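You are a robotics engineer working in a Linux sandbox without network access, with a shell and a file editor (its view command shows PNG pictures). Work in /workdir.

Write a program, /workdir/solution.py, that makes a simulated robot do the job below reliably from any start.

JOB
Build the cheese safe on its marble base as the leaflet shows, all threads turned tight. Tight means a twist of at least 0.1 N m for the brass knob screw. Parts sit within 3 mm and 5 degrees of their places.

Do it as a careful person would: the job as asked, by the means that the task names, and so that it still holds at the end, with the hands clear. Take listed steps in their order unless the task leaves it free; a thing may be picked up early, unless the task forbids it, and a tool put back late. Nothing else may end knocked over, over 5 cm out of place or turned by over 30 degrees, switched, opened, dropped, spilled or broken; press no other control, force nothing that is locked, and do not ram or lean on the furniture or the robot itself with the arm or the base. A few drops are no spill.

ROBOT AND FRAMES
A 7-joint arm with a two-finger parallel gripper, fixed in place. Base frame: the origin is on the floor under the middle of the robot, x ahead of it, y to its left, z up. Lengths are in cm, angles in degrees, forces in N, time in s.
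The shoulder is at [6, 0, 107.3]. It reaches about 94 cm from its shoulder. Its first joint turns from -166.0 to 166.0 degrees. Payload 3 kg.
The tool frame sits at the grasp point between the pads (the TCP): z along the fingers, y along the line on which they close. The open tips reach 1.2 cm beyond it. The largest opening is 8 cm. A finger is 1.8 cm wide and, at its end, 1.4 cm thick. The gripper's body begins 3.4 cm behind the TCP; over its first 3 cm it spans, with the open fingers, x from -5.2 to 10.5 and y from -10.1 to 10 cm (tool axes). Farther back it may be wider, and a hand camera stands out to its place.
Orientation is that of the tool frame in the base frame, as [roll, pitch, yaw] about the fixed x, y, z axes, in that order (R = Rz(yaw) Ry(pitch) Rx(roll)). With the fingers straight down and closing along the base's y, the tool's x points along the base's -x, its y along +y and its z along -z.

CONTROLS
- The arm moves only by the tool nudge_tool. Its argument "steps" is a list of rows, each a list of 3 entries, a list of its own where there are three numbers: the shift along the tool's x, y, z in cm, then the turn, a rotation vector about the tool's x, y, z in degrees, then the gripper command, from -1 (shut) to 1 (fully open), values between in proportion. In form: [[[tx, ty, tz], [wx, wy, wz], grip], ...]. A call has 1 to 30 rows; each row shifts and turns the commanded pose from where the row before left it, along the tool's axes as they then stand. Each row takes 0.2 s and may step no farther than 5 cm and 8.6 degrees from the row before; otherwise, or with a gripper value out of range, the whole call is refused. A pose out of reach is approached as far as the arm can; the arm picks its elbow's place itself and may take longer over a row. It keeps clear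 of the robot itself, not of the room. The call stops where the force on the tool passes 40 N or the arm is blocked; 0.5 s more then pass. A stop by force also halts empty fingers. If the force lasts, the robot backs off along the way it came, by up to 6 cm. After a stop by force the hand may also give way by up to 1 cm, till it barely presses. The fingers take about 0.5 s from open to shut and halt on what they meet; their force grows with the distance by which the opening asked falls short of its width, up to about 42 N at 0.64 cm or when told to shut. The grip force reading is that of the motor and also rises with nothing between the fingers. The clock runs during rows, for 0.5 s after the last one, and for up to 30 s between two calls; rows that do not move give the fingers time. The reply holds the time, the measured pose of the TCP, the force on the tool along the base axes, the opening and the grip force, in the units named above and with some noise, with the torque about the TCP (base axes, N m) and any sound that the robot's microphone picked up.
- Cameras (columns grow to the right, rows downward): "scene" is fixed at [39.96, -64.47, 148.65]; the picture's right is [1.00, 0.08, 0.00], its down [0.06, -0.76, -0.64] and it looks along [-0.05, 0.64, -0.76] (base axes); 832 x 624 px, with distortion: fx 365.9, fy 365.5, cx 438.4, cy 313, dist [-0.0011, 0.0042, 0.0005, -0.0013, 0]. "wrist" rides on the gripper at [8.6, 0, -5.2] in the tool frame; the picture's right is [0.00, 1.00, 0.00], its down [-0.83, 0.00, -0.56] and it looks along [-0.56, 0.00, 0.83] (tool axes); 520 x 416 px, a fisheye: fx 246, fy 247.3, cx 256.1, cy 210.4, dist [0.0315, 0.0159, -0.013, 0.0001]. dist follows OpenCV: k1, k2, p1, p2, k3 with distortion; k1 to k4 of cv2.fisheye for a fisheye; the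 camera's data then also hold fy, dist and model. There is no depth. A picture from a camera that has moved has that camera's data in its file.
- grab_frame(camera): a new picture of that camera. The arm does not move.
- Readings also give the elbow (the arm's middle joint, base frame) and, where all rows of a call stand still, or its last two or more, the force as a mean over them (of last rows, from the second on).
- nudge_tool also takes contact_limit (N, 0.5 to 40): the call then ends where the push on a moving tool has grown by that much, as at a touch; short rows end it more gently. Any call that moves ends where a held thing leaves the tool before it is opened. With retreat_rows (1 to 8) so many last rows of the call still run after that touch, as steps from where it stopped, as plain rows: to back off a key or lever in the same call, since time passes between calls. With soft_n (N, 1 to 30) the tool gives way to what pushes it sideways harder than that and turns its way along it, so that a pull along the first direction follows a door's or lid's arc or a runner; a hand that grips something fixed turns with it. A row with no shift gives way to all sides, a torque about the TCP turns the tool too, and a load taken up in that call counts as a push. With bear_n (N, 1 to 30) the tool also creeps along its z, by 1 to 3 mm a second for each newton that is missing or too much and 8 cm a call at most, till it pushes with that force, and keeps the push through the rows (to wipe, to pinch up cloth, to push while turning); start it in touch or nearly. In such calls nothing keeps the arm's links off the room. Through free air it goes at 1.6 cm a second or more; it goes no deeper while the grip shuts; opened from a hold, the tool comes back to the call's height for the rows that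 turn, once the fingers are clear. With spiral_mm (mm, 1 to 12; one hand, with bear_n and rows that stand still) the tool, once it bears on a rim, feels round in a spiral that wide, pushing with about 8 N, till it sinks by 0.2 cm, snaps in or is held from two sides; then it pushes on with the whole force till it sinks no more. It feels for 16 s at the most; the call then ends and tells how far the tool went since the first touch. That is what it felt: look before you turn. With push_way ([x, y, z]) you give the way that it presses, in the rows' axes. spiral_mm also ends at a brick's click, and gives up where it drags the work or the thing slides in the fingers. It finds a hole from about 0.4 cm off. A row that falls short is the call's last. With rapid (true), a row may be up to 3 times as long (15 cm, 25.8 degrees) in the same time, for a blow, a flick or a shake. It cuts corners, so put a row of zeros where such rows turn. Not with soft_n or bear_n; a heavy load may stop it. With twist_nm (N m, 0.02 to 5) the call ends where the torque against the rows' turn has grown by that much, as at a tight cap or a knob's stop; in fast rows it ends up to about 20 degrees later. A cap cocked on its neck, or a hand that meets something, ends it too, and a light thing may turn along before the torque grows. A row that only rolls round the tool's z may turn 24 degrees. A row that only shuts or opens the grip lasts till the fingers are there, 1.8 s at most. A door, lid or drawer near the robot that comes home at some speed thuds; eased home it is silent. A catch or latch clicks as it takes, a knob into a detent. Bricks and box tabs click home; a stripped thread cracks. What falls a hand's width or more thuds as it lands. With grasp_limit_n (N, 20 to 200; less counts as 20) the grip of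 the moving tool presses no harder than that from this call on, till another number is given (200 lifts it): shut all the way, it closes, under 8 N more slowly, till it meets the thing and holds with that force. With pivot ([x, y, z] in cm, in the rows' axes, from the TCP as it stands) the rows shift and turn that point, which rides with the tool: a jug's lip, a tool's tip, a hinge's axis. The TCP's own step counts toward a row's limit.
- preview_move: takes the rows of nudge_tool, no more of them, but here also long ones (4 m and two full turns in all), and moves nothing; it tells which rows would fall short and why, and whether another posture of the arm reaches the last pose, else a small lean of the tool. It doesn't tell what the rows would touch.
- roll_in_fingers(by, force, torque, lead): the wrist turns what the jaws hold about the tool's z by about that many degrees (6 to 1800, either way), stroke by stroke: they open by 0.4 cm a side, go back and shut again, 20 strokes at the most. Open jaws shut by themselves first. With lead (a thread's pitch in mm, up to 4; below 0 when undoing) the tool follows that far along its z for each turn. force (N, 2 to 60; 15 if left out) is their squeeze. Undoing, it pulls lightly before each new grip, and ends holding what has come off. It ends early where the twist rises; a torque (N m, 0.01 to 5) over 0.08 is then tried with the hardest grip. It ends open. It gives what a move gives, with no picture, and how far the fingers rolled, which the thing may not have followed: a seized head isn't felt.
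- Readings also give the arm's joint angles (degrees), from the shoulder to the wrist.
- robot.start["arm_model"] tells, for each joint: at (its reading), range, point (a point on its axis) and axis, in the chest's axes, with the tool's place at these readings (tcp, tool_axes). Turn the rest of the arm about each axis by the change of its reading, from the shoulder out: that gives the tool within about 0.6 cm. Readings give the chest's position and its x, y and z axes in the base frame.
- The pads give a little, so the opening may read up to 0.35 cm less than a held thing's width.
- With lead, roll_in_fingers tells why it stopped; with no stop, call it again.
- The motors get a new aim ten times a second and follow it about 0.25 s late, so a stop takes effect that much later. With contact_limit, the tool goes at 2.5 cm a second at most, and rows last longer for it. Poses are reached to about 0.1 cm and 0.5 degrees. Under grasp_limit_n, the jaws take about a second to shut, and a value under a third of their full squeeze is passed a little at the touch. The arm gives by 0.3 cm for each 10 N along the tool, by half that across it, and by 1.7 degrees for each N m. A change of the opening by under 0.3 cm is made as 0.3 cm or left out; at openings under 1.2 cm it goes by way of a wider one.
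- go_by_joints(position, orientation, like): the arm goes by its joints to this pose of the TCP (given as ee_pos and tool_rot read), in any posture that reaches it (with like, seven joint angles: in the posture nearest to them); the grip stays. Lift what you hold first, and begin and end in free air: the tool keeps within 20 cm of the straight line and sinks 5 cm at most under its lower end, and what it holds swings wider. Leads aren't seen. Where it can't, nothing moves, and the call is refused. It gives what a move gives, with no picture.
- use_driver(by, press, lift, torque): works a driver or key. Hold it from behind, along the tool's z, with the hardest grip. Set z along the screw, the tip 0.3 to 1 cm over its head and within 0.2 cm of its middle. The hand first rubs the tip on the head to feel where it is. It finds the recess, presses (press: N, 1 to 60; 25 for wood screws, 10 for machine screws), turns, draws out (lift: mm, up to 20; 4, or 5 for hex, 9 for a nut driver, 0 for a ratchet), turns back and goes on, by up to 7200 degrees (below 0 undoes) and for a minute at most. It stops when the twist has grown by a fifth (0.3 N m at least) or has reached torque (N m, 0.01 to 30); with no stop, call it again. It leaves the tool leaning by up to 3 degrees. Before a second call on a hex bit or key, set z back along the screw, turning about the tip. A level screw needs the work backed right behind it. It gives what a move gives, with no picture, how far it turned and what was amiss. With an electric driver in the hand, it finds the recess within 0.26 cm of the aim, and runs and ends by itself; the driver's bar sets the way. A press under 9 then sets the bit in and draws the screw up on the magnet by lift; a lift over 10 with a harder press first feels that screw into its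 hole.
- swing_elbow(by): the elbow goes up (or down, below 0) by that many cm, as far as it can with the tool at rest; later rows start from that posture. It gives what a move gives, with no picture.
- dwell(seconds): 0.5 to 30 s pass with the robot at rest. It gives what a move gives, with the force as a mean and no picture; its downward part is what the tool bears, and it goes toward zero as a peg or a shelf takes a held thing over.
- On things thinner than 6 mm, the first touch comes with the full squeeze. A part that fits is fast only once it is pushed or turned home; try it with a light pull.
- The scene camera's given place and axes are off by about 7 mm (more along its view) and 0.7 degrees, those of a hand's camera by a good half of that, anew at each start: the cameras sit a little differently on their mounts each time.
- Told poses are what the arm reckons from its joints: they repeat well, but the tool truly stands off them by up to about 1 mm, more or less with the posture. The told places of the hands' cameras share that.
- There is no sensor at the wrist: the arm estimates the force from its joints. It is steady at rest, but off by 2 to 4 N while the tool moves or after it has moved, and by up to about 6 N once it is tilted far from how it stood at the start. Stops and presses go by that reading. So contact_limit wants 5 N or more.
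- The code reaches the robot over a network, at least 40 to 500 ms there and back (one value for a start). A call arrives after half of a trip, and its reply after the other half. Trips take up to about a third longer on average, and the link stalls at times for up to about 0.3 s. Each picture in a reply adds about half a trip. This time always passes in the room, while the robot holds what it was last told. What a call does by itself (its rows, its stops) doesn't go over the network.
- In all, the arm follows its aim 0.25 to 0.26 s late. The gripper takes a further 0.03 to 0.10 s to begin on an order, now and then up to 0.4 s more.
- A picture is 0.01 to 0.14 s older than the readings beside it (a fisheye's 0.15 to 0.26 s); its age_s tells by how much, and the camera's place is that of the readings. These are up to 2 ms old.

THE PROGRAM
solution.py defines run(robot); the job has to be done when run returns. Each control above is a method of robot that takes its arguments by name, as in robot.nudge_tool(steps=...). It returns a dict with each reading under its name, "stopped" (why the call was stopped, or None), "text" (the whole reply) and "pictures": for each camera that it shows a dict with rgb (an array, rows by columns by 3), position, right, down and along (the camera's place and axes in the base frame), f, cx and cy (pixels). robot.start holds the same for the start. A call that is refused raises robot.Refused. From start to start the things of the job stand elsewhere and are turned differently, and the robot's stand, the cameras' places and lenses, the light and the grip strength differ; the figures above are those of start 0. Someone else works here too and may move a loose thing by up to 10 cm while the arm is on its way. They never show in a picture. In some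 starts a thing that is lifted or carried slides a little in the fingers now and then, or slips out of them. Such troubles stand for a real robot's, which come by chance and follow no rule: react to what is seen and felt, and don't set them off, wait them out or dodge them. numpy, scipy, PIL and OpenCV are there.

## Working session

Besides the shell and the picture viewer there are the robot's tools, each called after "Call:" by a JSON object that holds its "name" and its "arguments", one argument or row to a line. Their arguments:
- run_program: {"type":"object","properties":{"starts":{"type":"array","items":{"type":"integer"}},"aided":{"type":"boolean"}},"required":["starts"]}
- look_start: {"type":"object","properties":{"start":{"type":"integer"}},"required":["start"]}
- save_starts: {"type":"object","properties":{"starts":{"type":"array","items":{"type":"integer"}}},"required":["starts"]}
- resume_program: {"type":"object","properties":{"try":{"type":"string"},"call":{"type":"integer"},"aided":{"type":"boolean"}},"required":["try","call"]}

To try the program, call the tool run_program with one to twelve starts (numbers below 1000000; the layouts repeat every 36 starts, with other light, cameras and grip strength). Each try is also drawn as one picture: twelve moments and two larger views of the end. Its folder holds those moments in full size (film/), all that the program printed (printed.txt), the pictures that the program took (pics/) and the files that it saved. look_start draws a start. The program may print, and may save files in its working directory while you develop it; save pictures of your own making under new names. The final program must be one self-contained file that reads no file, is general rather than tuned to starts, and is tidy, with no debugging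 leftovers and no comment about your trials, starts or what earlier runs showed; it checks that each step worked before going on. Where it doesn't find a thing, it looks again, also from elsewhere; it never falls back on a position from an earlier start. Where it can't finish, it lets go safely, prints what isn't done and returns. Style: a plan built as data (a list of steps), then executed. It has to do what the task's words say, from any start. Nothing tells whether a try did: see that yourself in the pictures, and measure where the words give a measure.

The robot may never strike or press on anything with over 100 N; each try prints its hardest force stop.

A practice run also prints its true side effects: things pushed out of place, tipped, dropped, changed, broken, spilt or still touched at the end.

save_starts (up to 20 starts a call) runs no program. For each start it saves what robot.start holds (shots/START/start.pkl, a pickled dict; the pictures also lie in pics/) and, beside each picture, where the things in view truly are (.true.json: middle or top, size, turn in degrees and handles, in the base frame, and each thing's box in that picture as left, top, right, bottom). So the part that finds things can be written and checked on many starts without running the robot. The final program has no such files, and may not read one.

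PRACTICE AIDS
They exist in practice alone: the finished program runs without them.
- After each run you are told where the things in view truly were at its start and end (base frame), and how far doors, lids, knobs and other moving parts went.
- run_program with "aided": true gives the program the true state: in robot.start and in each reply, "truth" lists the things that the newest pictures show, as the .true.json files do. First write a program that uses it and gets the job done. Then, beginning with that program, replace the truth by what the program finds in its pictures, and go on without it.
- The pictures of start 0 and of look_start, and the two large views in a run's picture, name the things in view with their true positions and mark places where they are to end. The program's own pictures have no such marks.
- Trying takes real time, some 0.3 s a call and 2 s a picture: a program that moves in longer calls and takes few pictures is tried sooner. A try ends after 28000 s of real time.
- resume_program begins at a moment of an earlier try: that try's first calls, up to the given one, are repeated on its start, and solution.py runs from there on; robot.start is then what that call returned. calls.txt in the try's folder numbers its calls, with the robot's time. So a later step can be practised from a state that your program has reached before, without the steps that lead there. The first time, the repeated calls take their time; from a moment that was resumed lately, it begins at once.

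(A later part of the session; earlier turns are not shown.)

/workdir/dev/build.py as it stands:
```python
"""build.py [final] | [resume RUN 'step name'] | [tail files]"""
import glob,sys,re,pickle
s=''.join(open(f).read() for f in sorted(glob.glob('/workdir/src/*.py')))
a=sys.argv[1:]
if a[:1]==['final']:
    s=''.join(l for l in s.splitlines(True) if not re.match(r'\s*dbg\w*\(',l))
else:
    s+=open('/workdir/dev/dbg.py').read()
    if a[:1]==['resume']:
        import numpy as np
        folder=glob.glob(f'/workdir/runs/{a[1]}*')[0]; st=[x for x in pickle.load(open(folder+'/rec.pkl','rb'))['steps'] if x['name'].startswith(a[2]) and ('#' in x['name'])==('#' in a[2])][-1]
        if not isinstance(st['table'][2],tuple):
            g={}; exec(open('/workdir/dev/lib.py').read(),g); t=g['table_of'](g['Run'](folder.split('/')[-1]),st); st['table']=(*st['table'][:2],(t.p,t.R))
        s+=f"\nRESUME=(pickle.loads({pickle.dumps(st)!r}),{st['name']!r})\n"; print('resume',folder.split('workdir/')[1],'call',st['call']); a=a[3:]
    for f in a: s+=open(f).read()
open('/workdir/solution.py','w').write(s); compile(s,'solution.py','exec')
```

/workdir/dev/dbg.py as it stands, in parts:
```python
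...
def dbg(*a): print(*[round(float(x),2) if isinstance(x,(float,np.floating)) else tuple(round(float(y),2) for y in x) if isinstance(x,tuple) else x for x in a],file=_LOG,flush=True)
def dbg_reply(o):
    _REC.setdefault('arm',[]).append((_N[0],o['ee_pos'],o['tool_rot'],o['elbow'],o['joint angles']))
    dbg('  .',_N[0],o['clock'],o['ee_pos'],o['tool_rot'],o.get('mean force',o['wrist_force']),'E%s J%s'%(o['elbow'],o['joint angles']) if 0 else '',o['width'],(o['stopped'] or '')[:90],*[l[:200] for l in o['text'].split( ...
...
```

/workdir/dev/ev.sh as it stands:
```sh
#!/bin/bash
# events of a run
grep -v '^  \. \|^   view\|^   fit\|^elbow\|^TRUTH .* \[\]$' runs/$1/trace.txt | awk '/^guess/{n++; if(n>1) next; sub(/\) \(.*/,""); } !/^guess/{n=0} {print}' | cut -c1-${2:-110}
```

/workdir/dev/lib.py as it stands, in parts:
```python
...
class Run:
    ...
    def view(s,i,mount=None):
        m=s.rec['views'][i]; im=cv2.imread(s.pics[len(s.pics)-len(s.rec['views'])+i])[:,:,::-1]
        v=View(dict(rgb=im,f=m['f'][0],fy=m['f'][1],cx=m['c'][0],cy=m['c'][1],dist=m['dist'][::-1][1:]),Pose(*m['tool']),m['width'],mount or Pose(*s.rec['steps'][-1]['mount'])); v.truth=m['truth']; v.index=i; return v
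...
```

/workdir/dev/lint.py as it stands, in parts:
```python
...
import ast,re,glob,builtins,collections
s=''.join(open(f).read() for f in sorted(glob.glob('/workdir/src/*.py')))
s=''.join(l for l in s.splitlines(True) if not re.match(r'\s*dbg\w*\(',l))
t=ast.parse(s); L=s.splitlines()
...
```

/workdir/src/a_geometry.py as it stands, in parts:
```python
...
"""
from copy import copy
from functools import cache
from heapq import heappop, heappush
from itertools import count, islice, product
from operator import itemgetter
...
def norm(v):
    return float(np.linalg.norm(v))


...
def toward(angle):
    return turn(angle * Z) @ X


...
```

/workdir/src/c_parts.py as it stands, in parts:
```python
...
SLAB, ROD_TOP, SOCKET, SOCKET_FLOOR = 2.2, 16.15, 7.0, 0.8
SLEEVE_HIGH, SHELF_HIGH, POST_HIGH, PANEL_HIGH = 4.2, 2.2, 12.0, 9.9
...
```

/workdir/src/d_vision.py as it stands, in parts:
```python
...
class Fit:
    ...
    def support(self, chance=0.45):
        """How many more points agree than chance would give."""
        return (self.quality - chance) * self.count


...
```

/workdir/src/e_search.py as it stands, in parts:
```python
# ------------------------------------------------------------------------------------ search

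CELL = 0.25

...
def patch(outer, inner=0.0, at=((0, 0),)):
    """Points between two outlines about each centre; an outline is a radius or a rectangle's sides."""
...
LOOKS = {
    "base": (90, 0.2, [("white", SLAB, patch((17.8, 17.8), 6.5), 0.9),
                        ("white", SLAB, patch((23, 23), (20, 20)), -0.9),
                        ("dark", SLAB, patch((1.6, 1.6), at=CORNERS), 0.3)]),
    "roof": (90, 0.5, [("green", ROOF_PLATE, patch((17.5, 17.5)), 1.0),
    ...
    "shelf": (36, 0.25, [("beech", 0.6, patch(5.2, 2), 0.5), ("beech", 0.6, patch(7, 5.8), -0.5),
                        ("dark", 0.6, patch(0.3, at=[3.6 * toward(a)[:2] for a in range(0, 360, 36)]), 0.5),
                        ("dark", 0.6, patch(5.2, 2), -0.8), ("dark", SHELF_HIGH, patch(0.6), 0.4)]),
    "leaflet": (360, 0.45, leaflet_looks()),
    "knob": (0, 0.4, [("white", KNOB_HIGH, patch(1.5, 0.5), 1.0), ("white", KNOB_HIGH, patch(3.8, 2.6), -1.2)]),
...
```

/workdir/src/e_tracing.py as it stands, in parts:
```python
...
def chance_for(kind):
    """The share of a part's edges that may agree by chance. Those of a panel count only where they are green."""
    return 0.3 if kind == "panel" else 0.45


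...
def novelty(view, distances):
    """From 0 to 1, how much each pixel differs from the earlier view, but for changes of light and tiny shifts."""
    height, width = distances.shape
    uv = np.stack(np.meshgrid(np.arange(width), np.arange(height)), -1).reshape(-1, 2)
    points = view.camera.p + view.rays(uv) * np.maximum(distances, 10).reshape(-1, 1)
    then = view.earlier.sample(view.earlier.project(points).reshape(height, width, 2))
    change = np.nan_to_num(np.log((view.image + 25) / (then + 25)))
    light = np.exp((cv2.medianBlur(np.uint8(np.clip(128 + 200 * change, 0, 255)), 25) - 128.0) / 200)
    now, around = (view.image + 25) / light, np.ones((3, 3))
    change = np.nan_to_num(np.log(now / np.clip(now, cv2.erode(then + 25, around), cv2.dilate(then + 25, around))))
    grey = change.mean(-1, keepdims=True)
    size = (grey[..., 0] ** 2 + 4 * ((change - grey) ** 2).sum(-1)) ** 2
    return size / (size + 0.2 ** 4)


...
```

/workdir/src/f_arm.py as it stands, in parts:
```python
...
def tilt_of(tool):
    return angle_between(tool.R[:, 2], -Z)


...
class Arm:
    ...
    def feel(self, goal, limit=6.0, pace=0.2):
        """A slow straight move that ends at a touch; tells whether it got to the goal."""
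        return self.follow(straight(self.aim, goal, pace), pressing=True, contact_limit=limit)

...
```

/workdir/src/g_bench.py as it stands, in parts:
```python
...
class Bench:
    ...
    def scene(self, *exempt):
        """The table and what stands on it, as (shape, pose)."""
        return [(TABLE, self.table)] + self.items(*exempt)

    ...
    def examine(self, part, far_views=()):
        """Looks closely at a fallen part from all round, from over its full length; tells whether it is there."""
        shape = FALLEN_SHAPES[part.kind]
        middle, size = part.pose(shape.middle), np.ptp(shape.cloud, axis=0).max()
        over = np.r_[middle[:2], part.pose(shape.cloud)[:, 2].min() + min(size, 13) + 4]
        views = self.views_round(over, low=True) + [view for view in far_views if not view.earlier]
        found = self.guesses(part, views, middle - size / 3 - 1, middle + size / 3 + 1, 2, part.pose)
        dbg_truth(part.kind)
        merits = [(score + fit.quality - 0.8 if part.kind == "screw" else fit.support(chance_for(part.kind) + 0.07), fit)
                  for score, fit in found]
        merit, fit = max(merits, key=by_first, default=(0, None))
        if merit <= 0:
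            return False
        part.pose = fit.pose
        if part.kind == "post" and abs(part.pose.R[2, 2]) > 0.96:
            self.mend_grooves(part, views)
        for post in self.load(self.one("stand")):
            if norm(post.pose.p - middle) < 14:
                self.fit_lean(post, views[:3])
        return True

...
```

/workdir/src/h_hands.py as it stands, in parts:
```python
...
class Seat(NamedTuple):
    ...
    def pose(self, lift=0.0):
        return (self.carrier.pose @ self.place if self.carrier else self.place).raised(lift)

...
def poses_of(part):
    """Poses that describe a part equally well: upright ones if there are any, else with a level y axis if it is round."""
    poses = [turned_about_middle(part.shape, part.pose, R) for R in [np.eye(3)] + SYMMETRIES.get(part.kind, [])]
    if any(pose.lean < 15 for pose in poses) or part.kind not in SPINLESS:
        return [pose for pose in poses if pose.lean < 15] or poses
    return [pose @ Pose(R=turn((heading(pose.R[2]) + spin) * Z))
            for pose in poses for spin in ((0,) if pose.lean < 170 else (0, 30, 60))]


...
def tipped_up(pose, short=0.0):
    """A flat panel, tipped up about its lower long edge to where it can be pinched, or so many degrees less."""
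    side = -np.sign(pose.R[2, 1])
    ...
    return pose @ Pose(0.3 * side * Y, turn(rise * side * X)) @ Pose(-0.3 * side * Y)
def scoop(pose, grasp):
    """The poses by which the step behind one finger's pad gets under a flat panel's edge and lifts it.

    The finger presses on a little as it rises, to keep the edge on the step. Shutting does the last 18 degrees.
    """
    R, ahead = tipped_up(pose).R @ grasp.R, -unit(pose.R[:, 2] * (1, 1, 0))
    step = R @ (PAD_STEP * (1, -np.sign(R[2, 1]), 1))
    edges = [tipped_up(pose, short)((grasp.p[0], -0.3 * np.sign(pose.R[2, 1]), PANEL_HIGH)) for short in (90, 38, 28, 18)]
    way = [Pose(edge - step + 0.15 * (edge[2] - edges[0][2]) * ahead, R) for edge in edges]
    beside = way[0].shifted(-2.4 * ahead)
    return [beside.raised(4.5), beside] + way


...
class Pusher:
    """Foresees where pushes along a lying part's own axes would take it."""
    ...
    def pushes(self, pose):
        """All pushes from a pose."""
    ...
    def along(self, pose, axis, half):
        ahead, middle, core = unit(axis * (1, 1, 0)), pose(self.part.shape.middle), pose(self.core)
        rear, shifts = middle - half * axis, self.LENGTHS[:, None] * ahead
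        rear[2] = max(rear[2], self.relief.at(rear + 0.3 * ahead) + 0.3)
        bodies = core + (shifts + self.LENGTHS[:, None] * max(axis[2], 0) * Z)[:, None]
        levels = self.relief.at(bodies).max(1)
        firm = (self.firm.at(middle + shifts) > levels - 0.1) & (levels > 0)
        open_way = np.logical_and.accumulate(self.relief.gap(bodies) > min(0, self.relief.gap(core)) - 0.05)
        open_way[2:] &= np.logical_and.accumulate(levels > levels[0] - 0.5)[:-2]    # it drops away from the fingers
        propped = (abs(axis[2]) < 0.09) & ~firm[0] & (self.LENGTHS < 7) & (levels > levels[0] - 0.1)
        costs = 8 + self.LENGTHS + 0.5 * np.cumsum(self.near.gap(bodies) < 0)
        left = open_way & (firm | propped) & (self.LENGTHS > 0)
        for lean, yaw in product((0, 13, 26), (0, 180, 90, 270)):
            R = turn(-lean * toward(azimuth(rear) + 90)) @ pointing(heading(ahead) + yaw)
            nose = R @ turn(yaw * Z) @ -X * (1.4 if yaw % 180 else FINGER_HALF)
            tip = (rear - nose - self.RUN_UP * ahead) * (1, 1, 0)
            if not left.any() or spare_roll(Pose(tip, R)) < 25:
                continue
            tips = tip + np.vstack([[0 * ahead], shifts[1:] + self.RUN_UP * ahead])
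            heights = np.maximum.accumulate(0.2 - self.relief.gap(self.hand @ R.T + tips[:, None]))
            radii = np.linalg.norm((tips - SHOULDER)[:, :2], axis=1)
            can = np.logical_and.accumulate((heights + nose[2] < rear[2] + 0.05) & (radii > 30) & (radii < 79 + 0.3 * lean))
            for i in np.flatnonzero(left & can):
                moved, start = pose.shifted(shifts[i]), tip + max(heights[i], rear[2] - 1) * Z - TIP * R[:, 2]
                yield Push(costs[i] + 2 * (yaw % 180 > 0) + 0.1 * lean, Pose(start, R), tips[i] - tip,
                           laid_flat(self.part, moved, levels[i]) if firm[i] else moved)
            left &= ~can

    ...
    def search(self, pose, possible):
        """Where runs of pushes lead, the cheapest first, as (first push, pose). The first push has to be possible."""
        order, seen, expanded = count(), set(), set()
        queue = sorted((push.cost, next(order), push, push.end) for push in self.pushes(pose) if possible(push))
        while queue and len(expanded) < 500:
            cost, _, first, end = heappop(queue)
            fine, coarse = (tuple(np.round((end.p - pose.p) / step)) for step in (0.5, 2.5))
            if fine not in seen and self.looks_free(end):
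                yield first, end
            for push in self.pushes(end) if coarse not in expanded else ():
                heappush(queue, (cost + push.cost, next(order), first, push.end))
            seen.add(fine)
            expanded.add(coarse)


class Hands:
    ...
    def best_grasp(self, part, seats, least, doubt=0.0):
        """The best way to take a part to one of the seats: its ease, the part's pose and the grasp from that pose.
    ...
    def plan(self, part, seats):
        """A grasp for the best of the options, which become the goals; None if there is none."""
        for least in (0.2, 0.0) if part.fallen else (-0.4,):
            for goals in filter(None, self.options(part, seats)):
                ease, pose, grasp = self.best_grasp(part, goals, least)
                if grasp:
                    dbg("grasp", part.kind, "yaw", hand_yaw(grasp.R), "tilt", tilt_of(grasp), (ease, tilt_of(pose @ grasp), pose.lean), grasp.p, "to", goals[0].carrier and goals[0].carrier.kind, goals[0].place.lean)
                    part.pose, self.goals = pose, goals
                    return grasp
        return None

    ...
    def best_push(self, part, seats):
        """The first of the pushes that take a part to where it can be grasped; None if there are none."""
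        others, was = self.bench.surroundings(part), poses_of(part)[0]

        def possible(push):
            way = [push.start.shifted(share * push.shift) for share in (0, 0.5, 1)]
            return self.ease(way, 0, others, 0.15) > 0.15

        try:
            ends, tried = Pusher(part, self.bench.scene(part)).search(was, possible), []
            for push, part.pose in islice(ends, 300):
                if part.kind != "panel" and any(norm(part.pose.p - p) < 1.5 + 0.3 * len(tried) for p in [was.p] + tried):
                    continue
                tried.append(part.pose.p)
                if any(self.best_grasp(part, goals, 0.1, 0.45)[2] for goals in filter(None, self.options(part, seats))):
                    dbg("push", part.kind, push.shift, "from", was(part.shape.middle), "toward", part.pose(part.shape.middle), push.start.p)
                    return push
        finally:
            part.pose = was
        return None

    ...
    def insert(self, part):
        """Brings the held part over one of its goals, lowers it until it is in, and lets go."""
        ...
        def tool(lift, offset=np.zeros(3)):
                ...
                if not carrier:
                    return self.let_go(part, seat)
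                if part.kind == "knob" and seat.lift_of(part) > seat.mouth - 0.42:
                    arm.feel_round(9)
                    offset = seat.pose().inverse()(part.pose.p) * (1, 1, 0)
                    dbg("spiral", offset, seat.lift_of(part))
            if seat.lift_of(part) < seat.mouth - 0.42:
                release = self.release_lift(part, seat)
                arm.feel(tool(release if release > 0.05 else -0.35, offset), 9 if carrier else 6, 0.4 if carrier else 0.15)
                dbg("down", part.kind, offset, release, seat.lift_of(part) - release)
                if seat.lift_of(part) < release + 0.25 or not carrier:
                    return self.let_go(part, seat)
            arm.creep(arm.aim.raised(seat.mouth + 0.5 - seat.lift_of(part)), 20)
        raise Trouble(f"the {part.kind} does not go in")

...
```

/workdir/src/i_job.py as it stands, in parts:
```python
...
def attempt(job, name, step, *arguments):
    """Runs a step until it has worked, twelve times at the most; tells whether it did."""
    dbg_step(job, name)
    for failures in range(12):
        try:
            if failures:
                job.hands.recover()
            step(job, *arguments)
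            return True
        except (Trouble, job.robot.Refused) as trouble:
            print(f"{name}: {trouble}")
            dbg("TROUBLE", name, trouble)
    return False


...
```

```bash
cd /workdir && cp -r src src_v2 && cat > /tmp/t1.py <<'EOF'
import sys; sys.path.insert(0,'dev'); from sub import *
sub('a','from itertools import count, islice, product','from itertools import islice, product')
sub('h','''        order, seen, expanded = count(), set(), set()
        queue = sorted((push.cost, next(order), push, push.end) for push in self.pushes(pose) if possible(push))
''','''        order, seen, expanded = iter(range(10 ** 9)), set(), set()
        queue = sorted((push.cost, next(order), push, push.end) for push in self.pushes(pose) if possible(push))
''')
# keep itertools.count out of the globals: use the module's name
sub('h','iter(range(10 ** 9))','itertools.count()')
sub('a','from copy import copy\n','import itertools\nfrom copy import copy\n')
sub('a','import itertools\nfrom copy','from copy')
sub('a','from itertools import islice, product','from itertools import count as counter, islice, product')
sub('h','itertools.count()','counter()')
sub('e_t','now, around = (view.image + 25) / light, np.ones((3, 3))','now, square = (view.image + 25) / light, np.ones((3, 3))')
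sub('e_t','cv2.erode(then + 25, around), cv2.dilate(then + 25, around)','cv2.erode(then + 25, square), cv2.dilate(then + 25, square)')
sub('g','''        merits = [(score + fit.quality - 0.8 if part.kind == "screw" else fit.support(chance_for(part.kind) + 0.07), fit)
                  for score, fit in found]''','''        chance = chance_for(part.kind) + 0.07
        merits = [(score + fit.quality - 0.8 if part.kind == "screw" else fit.support(chance), fit)
                  for score, fit in found]''')
sub('h','"""Poses that describe a part equally well: upright ones if there are any, else with a level y axis if it is round."""','"""Poses that describe a part equally well: upright ones if any, else with a level y axis if it is round."""')
sub('h','''    edges = [tipped_up(pose, short)((grasp.p[0], -0.3 * np.sign(pose.R[2, 1]), PANEL_HIGH)) for short in (90, 38, 28, 18)]
''','''    lip = (grasp.p[0], -0.3 * np.sign(pose.R[2, 1]), PANEL_HIGH)
    edges = [tipped_up(pose, short)(lip) for short in (90, 38, 28, 18)]
''')
sub('h','''            can = np.logical_and.accumulate((heights + nose[2] < rear[2] + 0.05) & (radii > 30) & (radii < 79 + 0.3 * lean))
''','''            in_reach = (radii > 30) & (radii < 79 + 0.3 * lean)
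            can = np.logical_and.accumulate(in_reach & (heights + nose[2] < rear[2] + 0.05))
''')
sub('h','''            ends, tried = Pusher(part, self.bench.scene(part)).search(was, possible), []
            for push, part.pose in islice(ends, 300):
                if part.kind != "panel" and any(norm(part.pose.p - p) < 1.5 + 0.3 * len(tried) for p in [was.p] + tried):
                    continue
''','''            ends, tried = Pusher(part, self.bench.scene(part)).search(was, possible), [was.p]
            for push, part.pose in islice(ends, 300):
                if part.kind != "panel" and any(norm(part.pose.p - p) < 1.2 + 0.3 * len(tried) for p in tried):
                    continue
''')
sub('h','''                arm.feel(tool(release if release > 0.05 else -0.35, offset), 9 if carrier else 6, 0.4 if carrier else 0.15)
''','''                limit, pace = (9, 0.4) if carrier else (6, 0.15)
                arm.feel(tool(release if release > 0.05 else -0.35, offset), limit, pace)
''')
sub('h','ease, pose, grasp = self.best_grasp(part, goals, least)','_, pose, grasp = self.best_grasp(part, goals, least)')
sub('h','(ease, tilt_of(pose @ grasp), pose.lean)','(_, tilt_of(pose @ grasp), pose.lean)')
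sub('i','''        except (Trouble, job.robot.Refused) as trouble:
            print(f"{name}: {trouble}")
            dbg("TROUBLE", name, trouble)
''','''        except Exception as trouble:        # whatever it is, the hand has to get clear and try again
            print(f"{name}: {trouble}")
            dbg_trouble(name, trouble)
''')
sub('e_s','''    "base": (90, 0.2, [("white", SLAB, patch((17.8, 17.8), 6.5), 0.9),
                        ("white", SLAB, patch((23, 23), (20, 20)), -0.9),
                        ("dark",''','''    "base": (90, 0.2, [("white", SLAB, patch((17.8, 17.8), 6.5), 0.9),
                       ("white", SLAB, patch((23, 23), (20, 20)), -0.9),
                       ("dark",''')
sub('e_s','''-0.5),
                        ("dark", 0.6, patch(0.3, at=[3.6 * toward(a)[:2] for a in range(0, 360, 36)]), 0.5),
                        ("dark", 0.6''','''-0.5),
                         ("dark", 0.6, patch(0.3, at=[3.6 * toward(a)[:2] for a in range(0, 360, 36)]), 0.5),
                         ("dark", 0.6''')
sub('e_s','# ------------------------------------------------------------------------------------ search','\n\n# ------------------------------------------------------------------------------------ search')
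sub('dev/dbg.py','def dbg_reply(o):','''def dbg_trouble(name,e):
    import traceback
    dbg('TROUBLE',name,e)
    if not isinstance(e,Trouble): dbg('EXCEPTION',traceback.format_exc())
def dbg_reply(o):''')
EOF
python3 /tmp/t1.py && cat >> dev/lint.py <<'EOF'
for i,n in enumerate(t.body):
    if isinstance(n,(ast.FunctionDef,ast.ClassDef)):
        a=(n.decorator_list[0].lineno if n.decorator_list else n.lineno)-1
        if not(L[a-1]=='' and (L[a-2]=='' or L[a-2].startswith('# ---'))): print('blank before',n.name)
        e=n.end_lineno
        if e+2<len(L) and not(L[e]==L[e+1]=='' and L[e+2]): print('blank after',n.name)
EOF
python3 dev/lint.py; grep -n "count" src/*.py | grep -v "fit.count\|self.count" | head -30
```

```text
unused globals ['run']
unread attrs set()
undefined set()
2785 lines
blank after turn_by_grooves
blank after Arm
blank after Bench
blank after Hands
src/a_geometry.py:9:from itertools import count as counter, islice, product
src/b_shapes.py:36:    def ring(self, radius, z, count, contrast=ANY, centre=(0, 0)):
src/b_shapes.py:37:        angles = 2 * np.pi * (np.arange(count) + 0.5) / count
src/b_shapes.py:38:        out = np.c_[np.cos(angles), np.sin(angles), np.zeros(count)]
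src/b_shapes.py:57:        """Takes in another shape; its round walls count only where they share this one's axis."""
src/e_search.py:56:# For each thing: the turn after which it looks the same, the least score that counts as a find, and
src/e_search.py:127:    def candidates(self, looks, yaws, allowed, count):
src/e_search.py:136:        for _ in range(count):
src/e_search.py:172:        count = np.maximum(seen.sum(0), 1)
src/e_search.py:173:        mean = (seen[..., None] * samples).sum(0) / count[:, None]
src/e_search.py:174:        return (seen * np.linalg.norm(samples - mean, axis=-1)).sum() / (count - 1).sum()
src/e_tracing.py:7:# How a part may lie on something level. Any other way counts as leaning.
src/e_tracing.py:41:    """The share of a part's edges that may agree by chance. Those of a panel count only where they are green."""
src/e_tracing.py:47:    counts = np.bincount(bins, minlength=np.prod(BINS)).reshape(BINS) / max(len(bins), 1)
src/e_tracing.py:48:    return ndimage.gaussian_filter(counts.astype(np.float32), (spread, 0.8, 0.8)).ravel()
src/e_tracing.py:109:        total, count = 0, min(1.0, 0.2 * len(self.views))
src/e_tracing.py:113:            total, count = total + shown * signs[v, u].T, count + shown
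src/e_tracing.py:114:        return total / count
src/e_tracing.py:122:    def spots(self, low, high, count):
src/e_tracing.py:131:        for _ in range(count):
src/f_arm.py:10:                       [(-5.3, -3.0, -10), (0, 3.0, -4.5)],          # its counterpart
src/f_arm.py:113:    """How far the hand and the forearm stay from the points. The fingers' gap counts fourfold."""
src/g_bench.py:321:    def guesses(self, part, views, low, high, count, hunch=None):
src/g_bench.py:325:        for score, ways in sorted(map(clues.settle, clues.spots(low, high, count)), key=lambda entry: -entry[0]):
src/g_bench.py:334:                dbg("guess", part.kind, (score, found[-1][1].quality), found[-1][1].count, found[-1][1].pose(shape.middle), found[-1][1].pose.lean, tuple(fit.quality for fit in fits), tuple(round(fit.pose.lean) for fit in fits))
src/g_bench.py:335:        dbg_guess(self, part, views, low, high, count, hunch)
src/h_hands.py:212:        order, seen, expanded = counter(), set(), set()
src/h_hands.py:652:        """Leaves a part in its seat. It counts as lost unless it is then seen there."""
```

```bash
cd /workdir && for f in src/f_arm.py src/g_bench.py src/h_hands.py src/i_job.py; do sed -i '1s/^$/\n/' $f; done; python3 dev/lint.py; python3 - <<'EOF'
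import re,glob
s=''.join(open(f).read() for f in sorted(glob.glob('/workdir/src/*.py')))
for m in re.finditer(r'\n+# ----.*',s): print(repr(m[0][:6]),m[0][-14:])
EOF
python3 dev/build.py
```

```text
unused globals ['run']
unread attrs set()
undefined set()
2789 lines
'\n\n# --' ----- geometry
'\n\n\n# -' ------- shapes
'\n\n\n# -' -------- parts
'\n\n# --' ------- vision
'\n\n\n# -' ------- search
'\n\n\n# -' - fallen parts
'\n\n\n# -' ---------- arm
'\n\n\n# -' -------- bench
'\n\n\n# -' ----- handling
'\n\n\n# -' ---------- job
```

Call:
{"name": "run_program", "arguments": {
  "starts": [36,37,39,40,43,47,55,65],
  "aided": true
}}

```text
start 36: the program ran to its end; ended at 1493 s after 520 calls; force stops 0; side effects: none; picture: runs/061_start36/film.png
truly, at the start (base frame, cm): marble base middle [62.0, -5.5, 82.1], turned -95.0 degrees; beech spacer sleeve middle [49.3, -22.2, 76.1], turned 12.0 degrees; round cheese shelf middle [57.6, 13.0, 75.1], turned -101.0 degrees; grooved post middle [50.9, 30.3, 80.8], turned -84.0 degrees; grooved post middle [51.6, 24.3, 80.8], turned -84.0 degrees; grooved post middle [57.5, 25.0, 80.8], turned -84.0 degrees; grooved post middle [56.8, 30.9, 80.8], turned -84.0 degrees; gauze panel middle [62.0, -25.8, 79.7], turned -90.0 degrees; gauze panel middle [66.0, -25.7, 79.7], turned -90.0 degrees; gauze panel middle [70.0, -25.7, 79.7], turned -90.0 degrees; gauze panel middle [74.0, -25.7, 79.7], turned -90.0 degrees; green safe roof middle [75.4, 20.2, 75.4], turned 2.0 degrees; white china knob middle [82.7, -12.4, 75.0], turned 5.0 degrees; brass knob screw middle [63.7, -38.8, 78.0], turned -125.0 degrees; post holder middle [54.2, 27.6, 75.1], turned -84.0 degrees
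truly, at the end (base frame, cm): marble base middle [62.0, -5.5, 82.1], turned -95.0 degrees; beech spacer sleeve middle [62.0, -5.5, 78.3], turned 38.0 degrees; round cheese shelf middle [62.0, -5.4, 81.5], turned -171.0 degrees; grooved post middle [54.4, -11.9, 80.8], turned -5.0 degrees; grooved post middle [55.7, 2.1, 80.8], turned -95.0 degrees; grooved post middle [68.4, -13.1, 80.8], turned 85.0 degrees; gauze panel middle [61.5, -12.5, 81.1], turned -5.0 degrees; green safe roof middle [62.0, -5.4, 87.6], turned -5.0 degrees; white china knob middle [62.1, -5.5, 90.0], turned 0.0 degrees; brass knob screw middle [62.0, -5.5, 90.5], turned 148.0 degrees; cross screwdriver middle [68.5, -42.2, 84.8], turned 140.0 degrees; screwdriver holder middle [66.2, -40.6, 76.2], turned -125.0 degrees; panel holder middle [68.0, -25.7, 75.3], turned -90.0 degrees; leaflet middle [103.1, -17.8, 87.3], turned -97.0 degrees
set post 1: it slipped out of the fingers
The cheese safe is built.

start 37: the program ran to its end; ended at 1368 s after 471 calls; force stops 0; side effects: none; picture: runs/061_start37/film.png
truly, at the start (base frame, cm): marble base middle [47.3, 50.0, 82.1], turned -41.0 degrees; beech spacer sleeve middle [35.5, 41.4, 76.1], turned 82.0 degrees; round cheese shelf middle [25.7, 55.0, 75.1], turned 157.0 degrees; grooved post middle [10.1, 66.6, 80.8], turned -59.0 degrees; grooved post middle [13.2, 61.5, 80.8], turned -59.0 degrees; grooved post middle [18.3, 64.6, 80.8], turned -59.0 degrees; grooved post middle [15.2, 69.8, 80.8], turned -59.0 degrees; gauze panel middle [62.4, 34.5, 79.7], turned -33.0 degrees; gauze panel middle [64.6, 37.9, 79.7], turned -33.0 degrees; gauze panel middle [66.7, 41.3, 79.7], turned -33.0 degrees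; gauze panel middle [68.9, 44.6, 79.7], turned -33.0 degrees; green safe roof middle [34.9, 72.6, 75.4], turned 138.0 degrees; white china knob middle [53.5, 20.8, 75.0], turned 151.0 degrees; brass knob screw middle [75.5, 22.9, 78.0], turned -11.0 degrees; post holder middle [14.2, 65.6, 75.1], turned -59.0 degrees; panel holder middle [65.7, 39.6, 75.3], turned -33.0 degrees
truly, at the end (base frame, cm): marble base middle [47.3, 50.0, 82.1], turned -41.0 degrees; beech spacer sleeve middle [47.2, 50.0, 78.3], turned 70.0 degrees; round cheese shelf middle [47.2, 50.0, 81.5], turned 133.0 degrees; grooved post middle [48.0, 40.1, 80.8], turned 50.0 degrees; grooved post middle [57.1, 50.7, 80.8], turned 139.0 degrees; gauze panel middle [52.5, 45.4, 81.1], turned 49.0 degrees; gauze panel middle [51.8, 55.2, 81.1], turned 139.0 degrees; green safe roof middle [47.3, 50.0, 87.6], turned 139.0 degrees; white china knob middle [47.3, 50.0, 90.0], turned -166.0 degrees; brass knob screw middle [47.3, 50.0, 90.5], turned 13.0 degrees; cross screwdriver middle [76.7, 28.7, 84.8], turned -126.0 degrees; screwdriver holder middle [76.0, 25.9, 76.2], turned -11.0 degrees; panel holder middle [65.7, 39.6, 75.3], turned -33.0 degrees
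set post 2: it slipped out of the fingers
The cheese safe is built.

start 39: the program ran to its end; ended at 1415 s after 501 calls; force stops 0; side effects: none; picture: runs/061_start39/film.png
truly, at the start (base frame, cm): marble base middle [48.4, 55.5, 82.1], turned -49.0 degrees; beech spacer sleeve middle [58.8, 27.5, 76.1], turned 140.0 degrees; round cheese shelf middle [24.1, 59.2, 75.1], turned -46.0 degrees; grooved post middle [12.0, 72.0, 80.8], turned -59.0 degrees; grooved post middle [15.1, 66.8, 80.8], turned -59.0 degrees; grooved post middle [20.2, 70.0, 80.8], turned -59.0 degrees; grooved post middle [17.1, 75.1, 80.8], turned -59.0 degrees; gauze panel middle [59.9, 37.2, 79.7], turned -38.0 degrees; gauze panel middle [62.4, 40.3, 79.7], turned -38.0 degrees; gauze panel middle [64.9, 43.5, 79.7], turned -38.0 degrees; gauze panel middle [67.4, 46.6, 79.7], turned -38.0 degrees; green safe roof middle [30.6, 84.3, 75.4], turned -55.0 degrees; white china knob middle [44.5, 37.1, 75.0], turned -168.0 degrees; brass knob screw middle [71.6, 25.5, 78.0], turned -41.0 degrees; post holder middle [16.1, 71.0, 75.1], turned -59.0 degrees
truly, at the end (base frame, cm): marble base middle [48.4, 55.5, 82.1], turned -49.0 degrees; beech spacer sleeve middle [48.4, 55.5, 78.3], turned 153.0 degrees; round cheese shelf middle [48.4, 55.5, 81.5], turned -90.0 degrees; grooved post middle [47.7, 45.6, 80.8], turned 40.0 degrees; grooved post middle [58.2, 54.8, 80.8], turned 131.0 degrees; gauze panel middle [52.9, 50.2, 81.1], turned 41.0 degrees; gauze panel middle [53.7, 60.1, 81.1], turned 131.0 degrees; green safe roof middle [48.4, 55.5, 87.6], turned 40.0 degrees; white china knob middle [48.4, 55.6, 90.0], turned -161.0 degrees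; brass knob screw middle [48.4, 55.5, 90.5], turned 45.0 degrees; cross screwdriver middle [75.4, 30.0, 84.8], turned -134.0 degrees; screwdriver holder middle [73.5, 27.8, 76.2], turned -41.0 degrees; panel holder middle [63.6, 41.9, 75.3], turned -38.0 degrees
set post 1: it slipped out of the fingers
run the screw into the knob: it slipped out of the fingers
The cheese safe is built.

start 40: the program ran to its end; ended at 1562 s after 503 calls; force stops 0; side effects: none; picture: runs/061_start40/film.png
truly, at the start (base frame, cm): marble base middle [48.5, 50.2, 82.1], turned -44.0 degrees; beech spacer sleeve middle [59.1, 30.8, 76.1], turned -25.0 degrees; round cheese shelf middle [30.1, 56.0, 75.1], turned -49.0 degrees; grooved post middle [15.1, 65.3, 80.8], turned -40.0 degrees; grooved post middle [19.7, 61.4, 80.8], turned -40.0 degrees; grooved post middle [23.5, 66.0, 80.8], turned -40.0 degrees; grooved post middle [18.9, 69.9, 80.8], turned -40.0 degrees; gauze panel middle [65.0, 38.2, 79.7], turned -40.0 degrees; gauze panel middle [67.6, 41.3, 79.7], turned -40.0 degrees; gauze panel middle [70.1, 44.3, 79.7], turned -40.0 degrees; gauze panel middle [72.7, 47.4, 79.7], turned -40.0 degrees; green safe roof middle [35.3, 82.5, 75.4], turned 155.0 degrees; white china knob middle [81.4, 30.6, 75.0], turned 166.0 degrees; post holder middle [19.3, 65.6, 75.1], turned -40.0 degrees
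truly, at the end (base frame, cm): marble base middle [48.5, 50.2, 82.1], turned -44.0 degrees; beech spacer sleeve middle [48.4, 50.2, 78.3], turned -7.0 degrees; round cheese shelf middle [48.4, 50.1, 81.5], turned -81.0 degrees; grooved post middle [38.6, 49.9, 80.8], turned -43.0 degrees; grooved post middle [48.7, 40.2, 80.8], turned 46.0 degrees; grooved post middle [58.3, 50.4, 80.8], turned 136.0 degrees; gauze panel middle [43.4, 55.0, 81.1], turned 46.0 degrees; gauze panel middle [43.7, 45.0, 81.1], turned 136.0 degrees; gauze panel middle [53.6, 45.3, 81.1], turned 46.0 degrees; gauze panel middle [53.3, 55.3, 81.1], turned 137.0 degrees; green safe roof middle [48.5, 50.1, 87.6], turned 47.0 degrees; white china knob middle [48.4, 50.1, 90.0], turned 58.0 degrees; brass knob screw middle [48.5, 50.2, 90.5], turned 5.0 degrees; cross screwdriver middle [68.8, 21.2, 84.8], turned -135.0 degrees; screwdriver holder middle [66.9, 18.9, 76.2], turned -39.0 degrees; panel holder middle [66.9, 42.3, 75.3], turned -40.0 degrees
set post 2: it slipped out of the fingers
set post 3: it slipped out of the fingers
The cheese safe is built.

start 43: the program ran to its end; ended at 739 s after 318 calls; force stops 0; side effects: none; picture: runs/061_start43/film.png
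truly, at the start (base frame, cm): marble base middle [48.7, 55.9, 82.1], turned -45.0 degrees; beech spacer sleeve middle [44.1, 41.5, 76.1], turned 161.0 degrees; round cheese shelf middle [25.8, 59.9, 75.1], turned -52.0 degrees; grooved post middle [13.6, 71.9, 80.8], turned -33.0 degrees; grooved post middle [18.6, 68.6, 80.8], turned -33.0 degrees; grooved post middle [21.9, 73.6, 80.8], turned -33.0 degrees; grooved post middle [16.9, 76.9, 80.8], turned -33.0 degrees; gauze panel middle [61.9, 42.9, 79.7], turned -51.0 degrees; gauze panel middle [65.0, 45.4, 79.7], turned -51.0 degrees; gauze panel middle [68.1, 48.0, 79.7], turned -51.0 degrees; gauze panel middle [71.2, 50.5, 79.7], turned -51.0 degrees; green safe roof middle [35.6, 82.2, 75.4], turned -152.0 degrees; white china knob middle [54.9, 31.2, 75.0], turned 171.0 degrees
truly, at the end (base frame, cm): marble base middle [52.8, 48.6, 82.1], turned -65.0 degrees; round cheese shelf middle [52.8, 48.6, 81.5], turned -75.0 degrees; grooved post middle [43.5, 52.0, 80.8], turned -65.0 degrees; grooved post middle [56.2, 57.9, 80.8], turned -155.0 degrees; grooved post middle [49.4, 39.3, 80.8], turned 25.0 degrees; grooved post middle [62.1, 45.1, 80.8], turned 115.0 degrees; gauze panel middle [66.2, 33.8, 79.7], turned -40.0 degrees; gauze panel middle [68.7, 36.9, 79.7], turned -40.0 degrees; gauze panel middle [71.3, 40.0, 79.7], turned -40.0 degrees; gauze panel middle [73.8, 43.1, 79.7], turned -39.0 degrees; green safe roof middle [35.6, 82.2, 75.4], turned -152.0 degrees; white china knob middle [54.9, 31.2, 75.0], turned 171.0 degrees; panel holder middle [70.1, 38.4, 75.3], turned -40.0 degrees; cross screwdriver middle [79.5, 33.8, 84.8], turned -107.0 degrees; screwdriver holder middle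 [78.0, 31.5, 76.2], turned -40.0 degrees; leaflet middle [75.6, 76.6, 87.3], turned -44.0 degrees
slide in panel 1: the hand cannot get at the panel or at its place
slide in panel 1: the hand cannot get at the panel or at its place
slide in panel 1: the hand cannot get at the panel or at its place
slide in panel 1: the hand cannot get at the panel or at its place
slide in panel 1: the hand cannot get at the panel or at its place
slide in panel 1: the hand cannot get at the panel or at its place
slide in panel 1: the hand cannot get at the panel or at its place
slide in panel 1: the hand cannot get at the panel or at its place
slide in panel 1: the hand cannot get at the panel or at its place
slide in panel 1: the hand cannot get at the panel or at its place
slide in panel 1: the hand cannot get at the panel or at its place
slide in panel 1: the hand cannot get at the panel or at its place
Not done: slide in panel 1; slide in panel 2; slide in panel 3; slide in panel 4; put on the roof; put on the knob; bring the screwdriver within reach; run the screw into the knob; tighten the screw; put the screwdriver back; push its block back.

start 47: the program ran to its end; ended at 1471 s after 519 calls; force stops 0; side effects: none; picture: runs/061_start47/film.png
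truly, at the start (base frame, cm): marble base middle [52.1, 52.4, 82.1], turned -50.0 degrees; beech spacer sleeve middle [72.9, 57.1, 76.1], turned -143.0 degrees; round cheese shelf middle [30.2, 55.0, 75.1], turned -46.0 degrees; grooved post middle [14.2, 65.5, 80.8], turned -50.0 degrees; grooved post middle [18.1, 61.0, 80.8], turned -50.0 degrees; grooved post middle [22.6, 64.8, 80.8], turned -50.0 degrees; grooved post middle [18.7, 69.4, 80.8], turned -50.0 degrees; gauze panel middle [60.9, 31.0, 79.7], turned -41.0 degrees; gauze panel middle [63.5, 34.0, 79.7], turned -41.0 degrees; gauze panel middle [66.1, 37.0, 79.7], turned -41.0 degrees; gauze panel middle [68.8, 40.0, 79.7], turned -41.0 degrees; green safe roof middle [35.1, 82.5, 75.4], turned 169.0 degrees; white china knob middle [65.0, 15.5, 75.0], turned 132.0 degrees; panel holder middle [64.8, 35.5, 75.3], turned -41.0 degrees; cross screwdriver middle [84.3, 31.7, 84.8], turned -147.0 degrees; screwdriver holder middle [82.1, 30.0, 76.2], turned -53.0 degrees
truly, at the end (base frame, cm): marble base middle [52.3, 55.8, 82.1], turned -48.0 degrees; beech spacer sleeve middle [52.3, 55.8, 78.3], turned 138.0 degrees; round cheese shelf middle [52.3, 55.8, 81.5], turned -55.0 degrees; grooved post middle [42.4, 56.4, 80.8], turned 42.0 degrees; grooved post middle [52.9, 65.7, 80.8], turned -139.0 degrees; grooved post middle [51.7, 46.0, 80.8], turned 42.0 degrees; grooved post middle [62.2, 55.2, 80.8], turned 131.0 degrees; gauze panel middle [47.6, 61.0, 81.1], turned 42.0 degrees; gauze panel middle [47.1, 51.2, 81.1], turned 132.0 degrees; gauze panel middle [57.0, 50.6, 81.1], turned 42.0 degrees; gauze panel middle [57.5, 60.5, 81.1], turned 132.0 degrees; green safe roof middle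 [52.3, 55.8, 87.6], turned 42.0 degrees; white china knob middle [52.3, 55.8, 90.0], turned 173.0 degrees; brass knob screw middle [52.3, 55.8, 90.5], turned -168.0 degrees; cross screwdriver middle [84.3, 31.5, 84.8], turned -158.0 degrees; screwdriver holder middle [81.9, 29.9, 76.2], turned -53.0 degrees
set post 2: it slipped out of the fingers
The cheese safe is built.

start 55: the program ran to its end; ended at 1155 s after 418 calls; force stops 0; side effects: none; picture: runs/061_start55/film.png
truly, at the start (base frame, cm): marble base middle [47.0, 33.5, 82.1], turned -40.0 degrees; beech spacer sleeve middle [80.7, 30.5, 76.1], turned 127.0 degrees; round cheese shelf middle [29.2, 41.0, 75.1], turned -43.0 degrees; grooved post middle [15.6, 54.6, 80.8], turned -60.0 degrees; grooved post middle [18.5, 49.4, 80.8], turned -60.0 degrees; grooved post middle [23.8, 52.4, 80.8], turned -60.0 degrees; grooved post middle [20.8, 57.6, 80.8], turned -60.0 degrees; gauze panel middle [61.5, 20.7, 79.7], turned -52.0 degrees; gauze panel middle [64.7, 23.1, 79.7], turned -52.0 degrees; gauze panel middle [67.8, 25.6, 79.7], turned -52.0 degrees; gauze panel middle [70.9, 28.1, 79.7], turned -52.0 degrees; green safe roof middle [39.6, 62.1, 75.4], turned -25.0 degrees; white china knob middle [69.5, 40.3, 75.0], turned 130.0 degrees; brass knob screw middle [64.6, 0.5, 78.0], turned -54.0 degrees; post holder middle [19.7, 53.5, 75.1], turned -60.0 degrees; panel holder middle [66.2, 24.4, 75.3], turned -52.0 degrees
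truly, at the end (base frame, cm): marble base middle [47.0, 33.5, 82.1], turned -40.0 degrees; beech spacer sleeve middle [47.0, 33.5, 78.3], turned -33.0 degrees; round cheese shelf middle [47.0, 33.5, 81.5], turned -53.0 degrees; grooved post middle [47.8, 23.7, 80.8], turned 51.0 degrees; grooved post middle [46.2, 43.4, 80.8], turned -130.0 degrees; grooved post middle [37.1, 32.7, 80.8], turned -40.0 degrees; grooved post middle [56.8, 34.3, 80.8], turned 140.0 degrees; gauze panel middle [41.6, 38.0, 81.1], turned 49.0 degrees; gauze panel middle [42.4, 28.2, 81.1], turned -40.0 degrees; gauze panel middle [52.3, 29.0, 81.1], turned 50.0 degrees; gauze panel middle [51.5, 38.8, 81.1], turned -40.0 degrees; green safe roof middle [46.9, 33.5, 87.6], turned -40.0 degrees; white china knob middle [46.9, 33.5, 90.0], turned 118.0 degrees; brass knob screw middle [47.0, 33.5, 90.5], turned -45.0 degrees; cross screwdriver middle [69.2, 3.8, 84.8], turned -149.0 degrees; screwdriver holder middle [67.0, 2.3, 76.2], turned -54.0 degrees
The cheese safe is built.

start 65: the program ran to its end; ended at 1276 s after 445 calls; force stops 0; side effects: none; picture: runs/061_start65/film.png
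truly, at the start (base frame, cm): marble base middle [55.0, 62.2, 82.1], turned -38.0 degrees; beech spacer sleeve middle [51.2, 35.3, 76.1], turned -146.0 degrees; round cheese shelf middle [31.1, 63.6, 75.1], turned -39.0 degrees; grooved post middle [15.6, 73.1, 80.8], turned -56.0 degrees; grooved post middle [18.9, 68.1, 80.8], turned -56.0 degrees; grooved post middle [23.9, 71.4, 80.8], turned -56.0 degrees; grooved post middle [20.5, 76.4, 80.8], turned -56.0 degrees; gauze panel middle [59.3, 36.1, 79.7], turned -44.0 degrees; gauze panel middle [62.1, 38.9, 79.7], turned -44.0 degrees; gauze panel middle [64.8, 41.8, 79.7], turned -44.0 degrees; gauze panel middle [67.6, 44.7, 79.7], turned -44.0 degrees; green safe roof middle [36.6, 83.0, 75.4], turned -140.0 degrees; white china knob middle [41.4, 49.4, 75.0], turned 153.0 degrees; cross screwdriver middle [76.0, 30.5, 84.8], turned -136.0 degrees; screwdriver holder middle [74.1, 28.4, 76.2], turned -42.0 degrees; panel holder middle [63.5, 40.4, 75.3], turned -44.0 degrees
truly, at the end (base frame, cm): marble base middle [48.6, 58.5, 82.1], turned -36.0 degrees; beech spacer sleeve middle [48.6, 58.5, 78.3], turned -122.0 degrees; round cheese shelf middle [48.6, 58.5, 81.5], turned -75.0 degrees; grooved post middle [50.2, 48.7, 80.8], turned 54.0 degrees; grooved post middle [38.8, 56.9, 80.8], turned -37.0 degrees; grooved post middle [58.4, 60.0, 80.8], turned 144.0 degrees; gauze panel middle [43.0, 62.6, 81.1], turned 55.0 degrees; gauze panel middle [44.6, 52.8, 81.1], turned -35.0 degrees; gauze panel middle [54.3, 54.4, 81.1], turned 54.0 degrees; gauze panel middle [52.7, 64.1, 81.1], turned 144.0 degrees; green safe roof middle [48.6, 58.4, 87.6], turned 144.0 degrees; white china knob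 middle [48.6, 58.4, 90.0], turned 147.0 degrees; cross screwdriver middle [76.0, 30.5, 84.8], turned -137.0 degrees; screwdriver holder middle [74.1, 28.3, 76.2], turned -42.0 degrees; panel holder middle [63.5, 40.4, 75.3], turned -44.0 degrees
The cheese safe is built.
```

```bash
cd /workdir && python3 dev/sum.py 061 | cut -c1-190; bash dev/ev.sh 061_start43 150 | sed -n '1,200p' | grep -n -i "STEP\|make way\|slide \|MOVED\|find again" | head -40
```

```text
== 061_start36 last: take the hand away 519 stuck {'set post 2': 1}
    [find the parts] table 0.84 [82.15 -4.8 74.01] 90.21
    [see how the posts are turned] find again stand
    [see how the posts are turned] find stand [(1.49, array([54.16, 27.69, 74.01]))]
    [see how the posts are turned] find again stand
    ...
    [put on the roof] fit406 roof q0.28 n176 [-0.02, -0.24, -0.0, 0.0, 0.0, -0.08]  T [-5.28 6.32 0.01] -5 tilt 0
    [put on the roof] find again roof
    [put on the roof] find roof [(1.99, array([80.77, 13.81, 74.01]))]
    [tighten the screw] driven 119.0 the twist has grown -0.01
== 061_start37 last: take the hand away 470 stuck {'run the screw into the knob': 1}
    [find the parts] table 0.83 [58.18 58. 74.04] 134.84
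    [see how the posts are turned] grooves 0
    [see how the posts are turned] grooves 0
    [see how the posts are turned] grooves 0
    ...
    [put on the knob] find knob [(1.71, array([59.33, 13.96, 74.04]))]
    [run the screw into the knob] fit334 held screw q0.8 n30 [-0.24, -0.4, -0.0, -0.0, -0.0, 0.0]  T [-0.12 -0.26 -0.1 ] -17 tilt 5
    [tighten the screw] driven 102.0 the twist has grown -0.04
    [put the screwdriver back] fit353 driver q0.7 n83 [-0.15, -0.18, -0.04, -2.13, 2.4, -0.02]  T [ 0.22 0.32 -0.02] 115 tilt 85
== 061_start39 last: take the hand away 500 stuck {}
    [find the parts] table 0.81 [57.95 65.25 73.98] 135.07
    [see how the posts are turned] find again stand
    [see how the posts are turned] find stand [(1.47, array([16.04, 71. , 73.98]))]
    [see how the posts are turned] grooves 0
    ...
    [tighten the screw] fit430 held driver q0.54 n80 [-0.01, -0.05, 0.0, -0.17, -0.01, 0.0]  T [-0.08 0.35 -0.07] 97 tilt 86
    [tighten the screw] driven 208.0 the twist has grown 0.42
    [put the screwdriver back] fit433 held driver q0.75 n80 [-0.05, -0.05, -0.5, -0.49, 0.39, 0.0]  T [ 0.24 0.28 -0.09] 93 tilt 86
    [put the screwdriver back] fit436 driver q0.78 n85 [-0.16, -0.2, -0.08, -2.19, 1.97, 0.0]  T [ 0.3 0.33 -0.12] 93 tilt 85
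== 061_start40 last: take the hand away 502 stuck {}
    [find the parts] table 0.83 [61.56 61.52 74.02] 134.96
    [see how the posts are turned] grooves 0
    [see how the posts are turned] grooves 0
    [see how the posts are turned] grooves 0
    ...
    grasp roof yaw 170.0 tilt 40.0 (0.98, 40.0, 0.0) [0. 0. 2.82] to base 0.0
    [put on the roof] fit585 held roof q0.88 n120 [-0.06, 0.05, -0.16, -0.7, -0.46, 3.64]  T [-0.06 0.12 -0.04] -90 tilt 1
    grasp knob yaw 140.0 tilt 20.0 (0.66, 20.0, 0.0) [0. 0. 1.6] to base 0.0
    [tighten the screw] driven 142.0 the twist has grown -0.02
== 061_start43 last: take the hand away 317 stuck {'set post 2': 1, 'set post 3': 2}
    [find the parts] table 0.89 [57.94 65.18 73.95] 135.03
    [see how the posts are turned] grooves 0
    [see how the posts are turned] grooves 0
    [see how the posts are turned] grooves 0
    ...
    [slide in panel 1] SNAP slide in panel 1#23 call 299
    [slide in panel 1] TROUBLE slide in panel 1 the hand cannot get at the panel or at its place
    [slide in panel 1] SNAP slide in panel 1#24 call 309
    [slide in panel 1] TROUBLE slide in panel 1 the hand cannot get at the panel or at its place
== 061_start47 last: take the hand away 518 stuck {}
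    [find the parts] table 0.84 [61.51 61.67 74.04] 135.04
    [slide the sleeve over the rod] make way base [0. 4. 0.] 0.88 -0.43
    [slide the sleeve over the rod] slide base [0. 4. 0.] 1.0 0.0
    [slide the sleeve over the rod] MOVED base [52.1 52.4 82.1] -> [52.3 55.8 82.1] calls 48 49
    ...
    [bring the screwdriver within reach] MOVED block [82.1 30. 76.3] -> [76.9 26.9 76.3] calls 404 405
    [tighten the screw] driven 111.0 the twist has grown -0.02
    [push its block back] slide block [ 5.18 3.04 -0. ] 0.91 15.0
    [push its block back] MOVED block [76.8 26.9 76.3] -> [81.9 29.9 76.3] calls 513 514
== 061_start55 last: take the hand away 417 stuck {'slide in panel 2': 1}
    [find the parts] table 0.85 [61.5 47.5 73.96] 135.08
    [see how the posts are turned] grooves 0
    [see how the posts are turned] grooves 0
    [see how the posts are turned] grooves 0
    ...
    [check the posts] grooves 0
    [slide in panel 2] fit99 held panel q0.77 n77 [-0.24, 0.19, 0.46, 3.33, 4.06, 0.03]  T [ 0.16 -0.18 0.43] -180 tilt 0
    [slide in panel 2] fit101 held panel q0.94 n77 [0.3, -0.26, -0.44, -3.56, -4.2, 0.03]  T [ 0.03 -0.11 -0.08] -180 tilt 5
    [tighten the screw] driven 103.0 the twist has grown 0.02
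== 061_start65 last: take the hand away 444 stuck {'set post 1': 1}
    [find the parts] table 0.89 [61.49 68.76 74.04] 135.04
    [bring the base within reach] make way base [-6.74 -3.89 0. ] -0.43 -0.48
    [bring the base within reach] slide base [-6.74 -3.89 0. ] 1.0 0.0
    [bring the base within reach] MOVED base [55. 62.2 82.1] -> [49.1 58.8 82.1] calls 90 91
    ...
    [slide in panel 2] fit109 held panel q0.74 n77 [-0.03, 0.04, 0.35, 2.93, 3.95, 0.03]  T [ 0.31 -0.21 0.45] -180 tilt 1
    grasp roof yaw -150.0 tilt 45.0 (0.6, 45.0, 0.0) [0. 0. 2.8] to base 0.0
    [tighten the screw] driven 101.0 the twist has grown -0.02
    [put the screwdriver back] fit164 driver q0.75 n83 [-0.15, -0.18, -0.06, -1.76, 1.73, 0.0]  T [ 0.32 0.22 -0.02] 95 tilt 85
1:STEP find the base call 0 cpu 1
5:STEP find the parts call 41 cpu 7
15:STEP slide the sleeve over the rod call 41 cpu 34
19:STEP slide the shelf over the rod call 62 cpu 36
23:STEP bring the base within reach call 83 cpu 38
24:STEP make room round the knob call 83 cpu 38
25:STEP see how the posts are turned call 83 cpu 38
30:STEP set post 1 call 90 cpu 40
34:STEP set post 2 call 112 cpu 41
39:STEP set post 3 call 137 cpu 42
45:STEP set post 4 call 167 cpu 44
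48:MOVED base [48.8 55.9 82.1] -> [52.9 49.7 82.1] calls 177 178
49:MOVED rack [66.6 46.7 75.3] -> [69.8 39.3 75.3] calls 168 178
50:MOVED base [52.9 49.7 82.1] -> [52.9 48.6 82.1] calls 178 179
51:find again base
53:MOVED block [75.  35.1 76.2] -> [78.  31.5 76.2] calls 168 191
55:STEP check the posts call 200 cpu 48
60:STEP bring the panels within reach call 207 cpu 48
61:make way rack [0. 0. 0.] -inf 2.18
62:STEP slide in panel 1 call 207 cpu 48
63:TROUBLE slide in panel 1 the hand cannot get at the panel or at its place
64:SNAP slide in panel 1#14 call 209
65:TROUBLE slide in panel 1 the hand cannot get at the panel or at its place
66:SNAP slide in panel 1#15 call 219
67:TROUBLE slide in panel 1 the hand cannot get at the panel or at its place
68:SNAP slide in panel 1#16 call 229
69:TROUBLE slide in panel 1 the hand cannot get at the panel or at its place
70:SNAP slide in panel 1#17 call 239
71:TROUBLE slide in panel 1 the hand cannot get at the panel or at its place
72:SNAP slide in panel 1#18 call 249
73:TROUBLE slide in panel 1 the hand cannot get at the panel or at its place
74:SNAP slide in panel 1#19 call 259
75:TROUBLE slide in panel 1 the hand cannot get at the panel or at its place
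76:SNAP slide in panel 1#20 call 269
77:TROUBLE slide in panel 1 the hand cannot get at the panel or at its place
78:SNAP slide in panel 1#21 call 279
79:TROUBLE slide in panel 1 the hand cannot get at the panel or at its place
80:SNAP slide in panel 1#22 call 289
81:TROUBLE slide in panel 1 the hand cannot get at the panel or at its place
82:SNAP slide in panel 1#23 call 299
```

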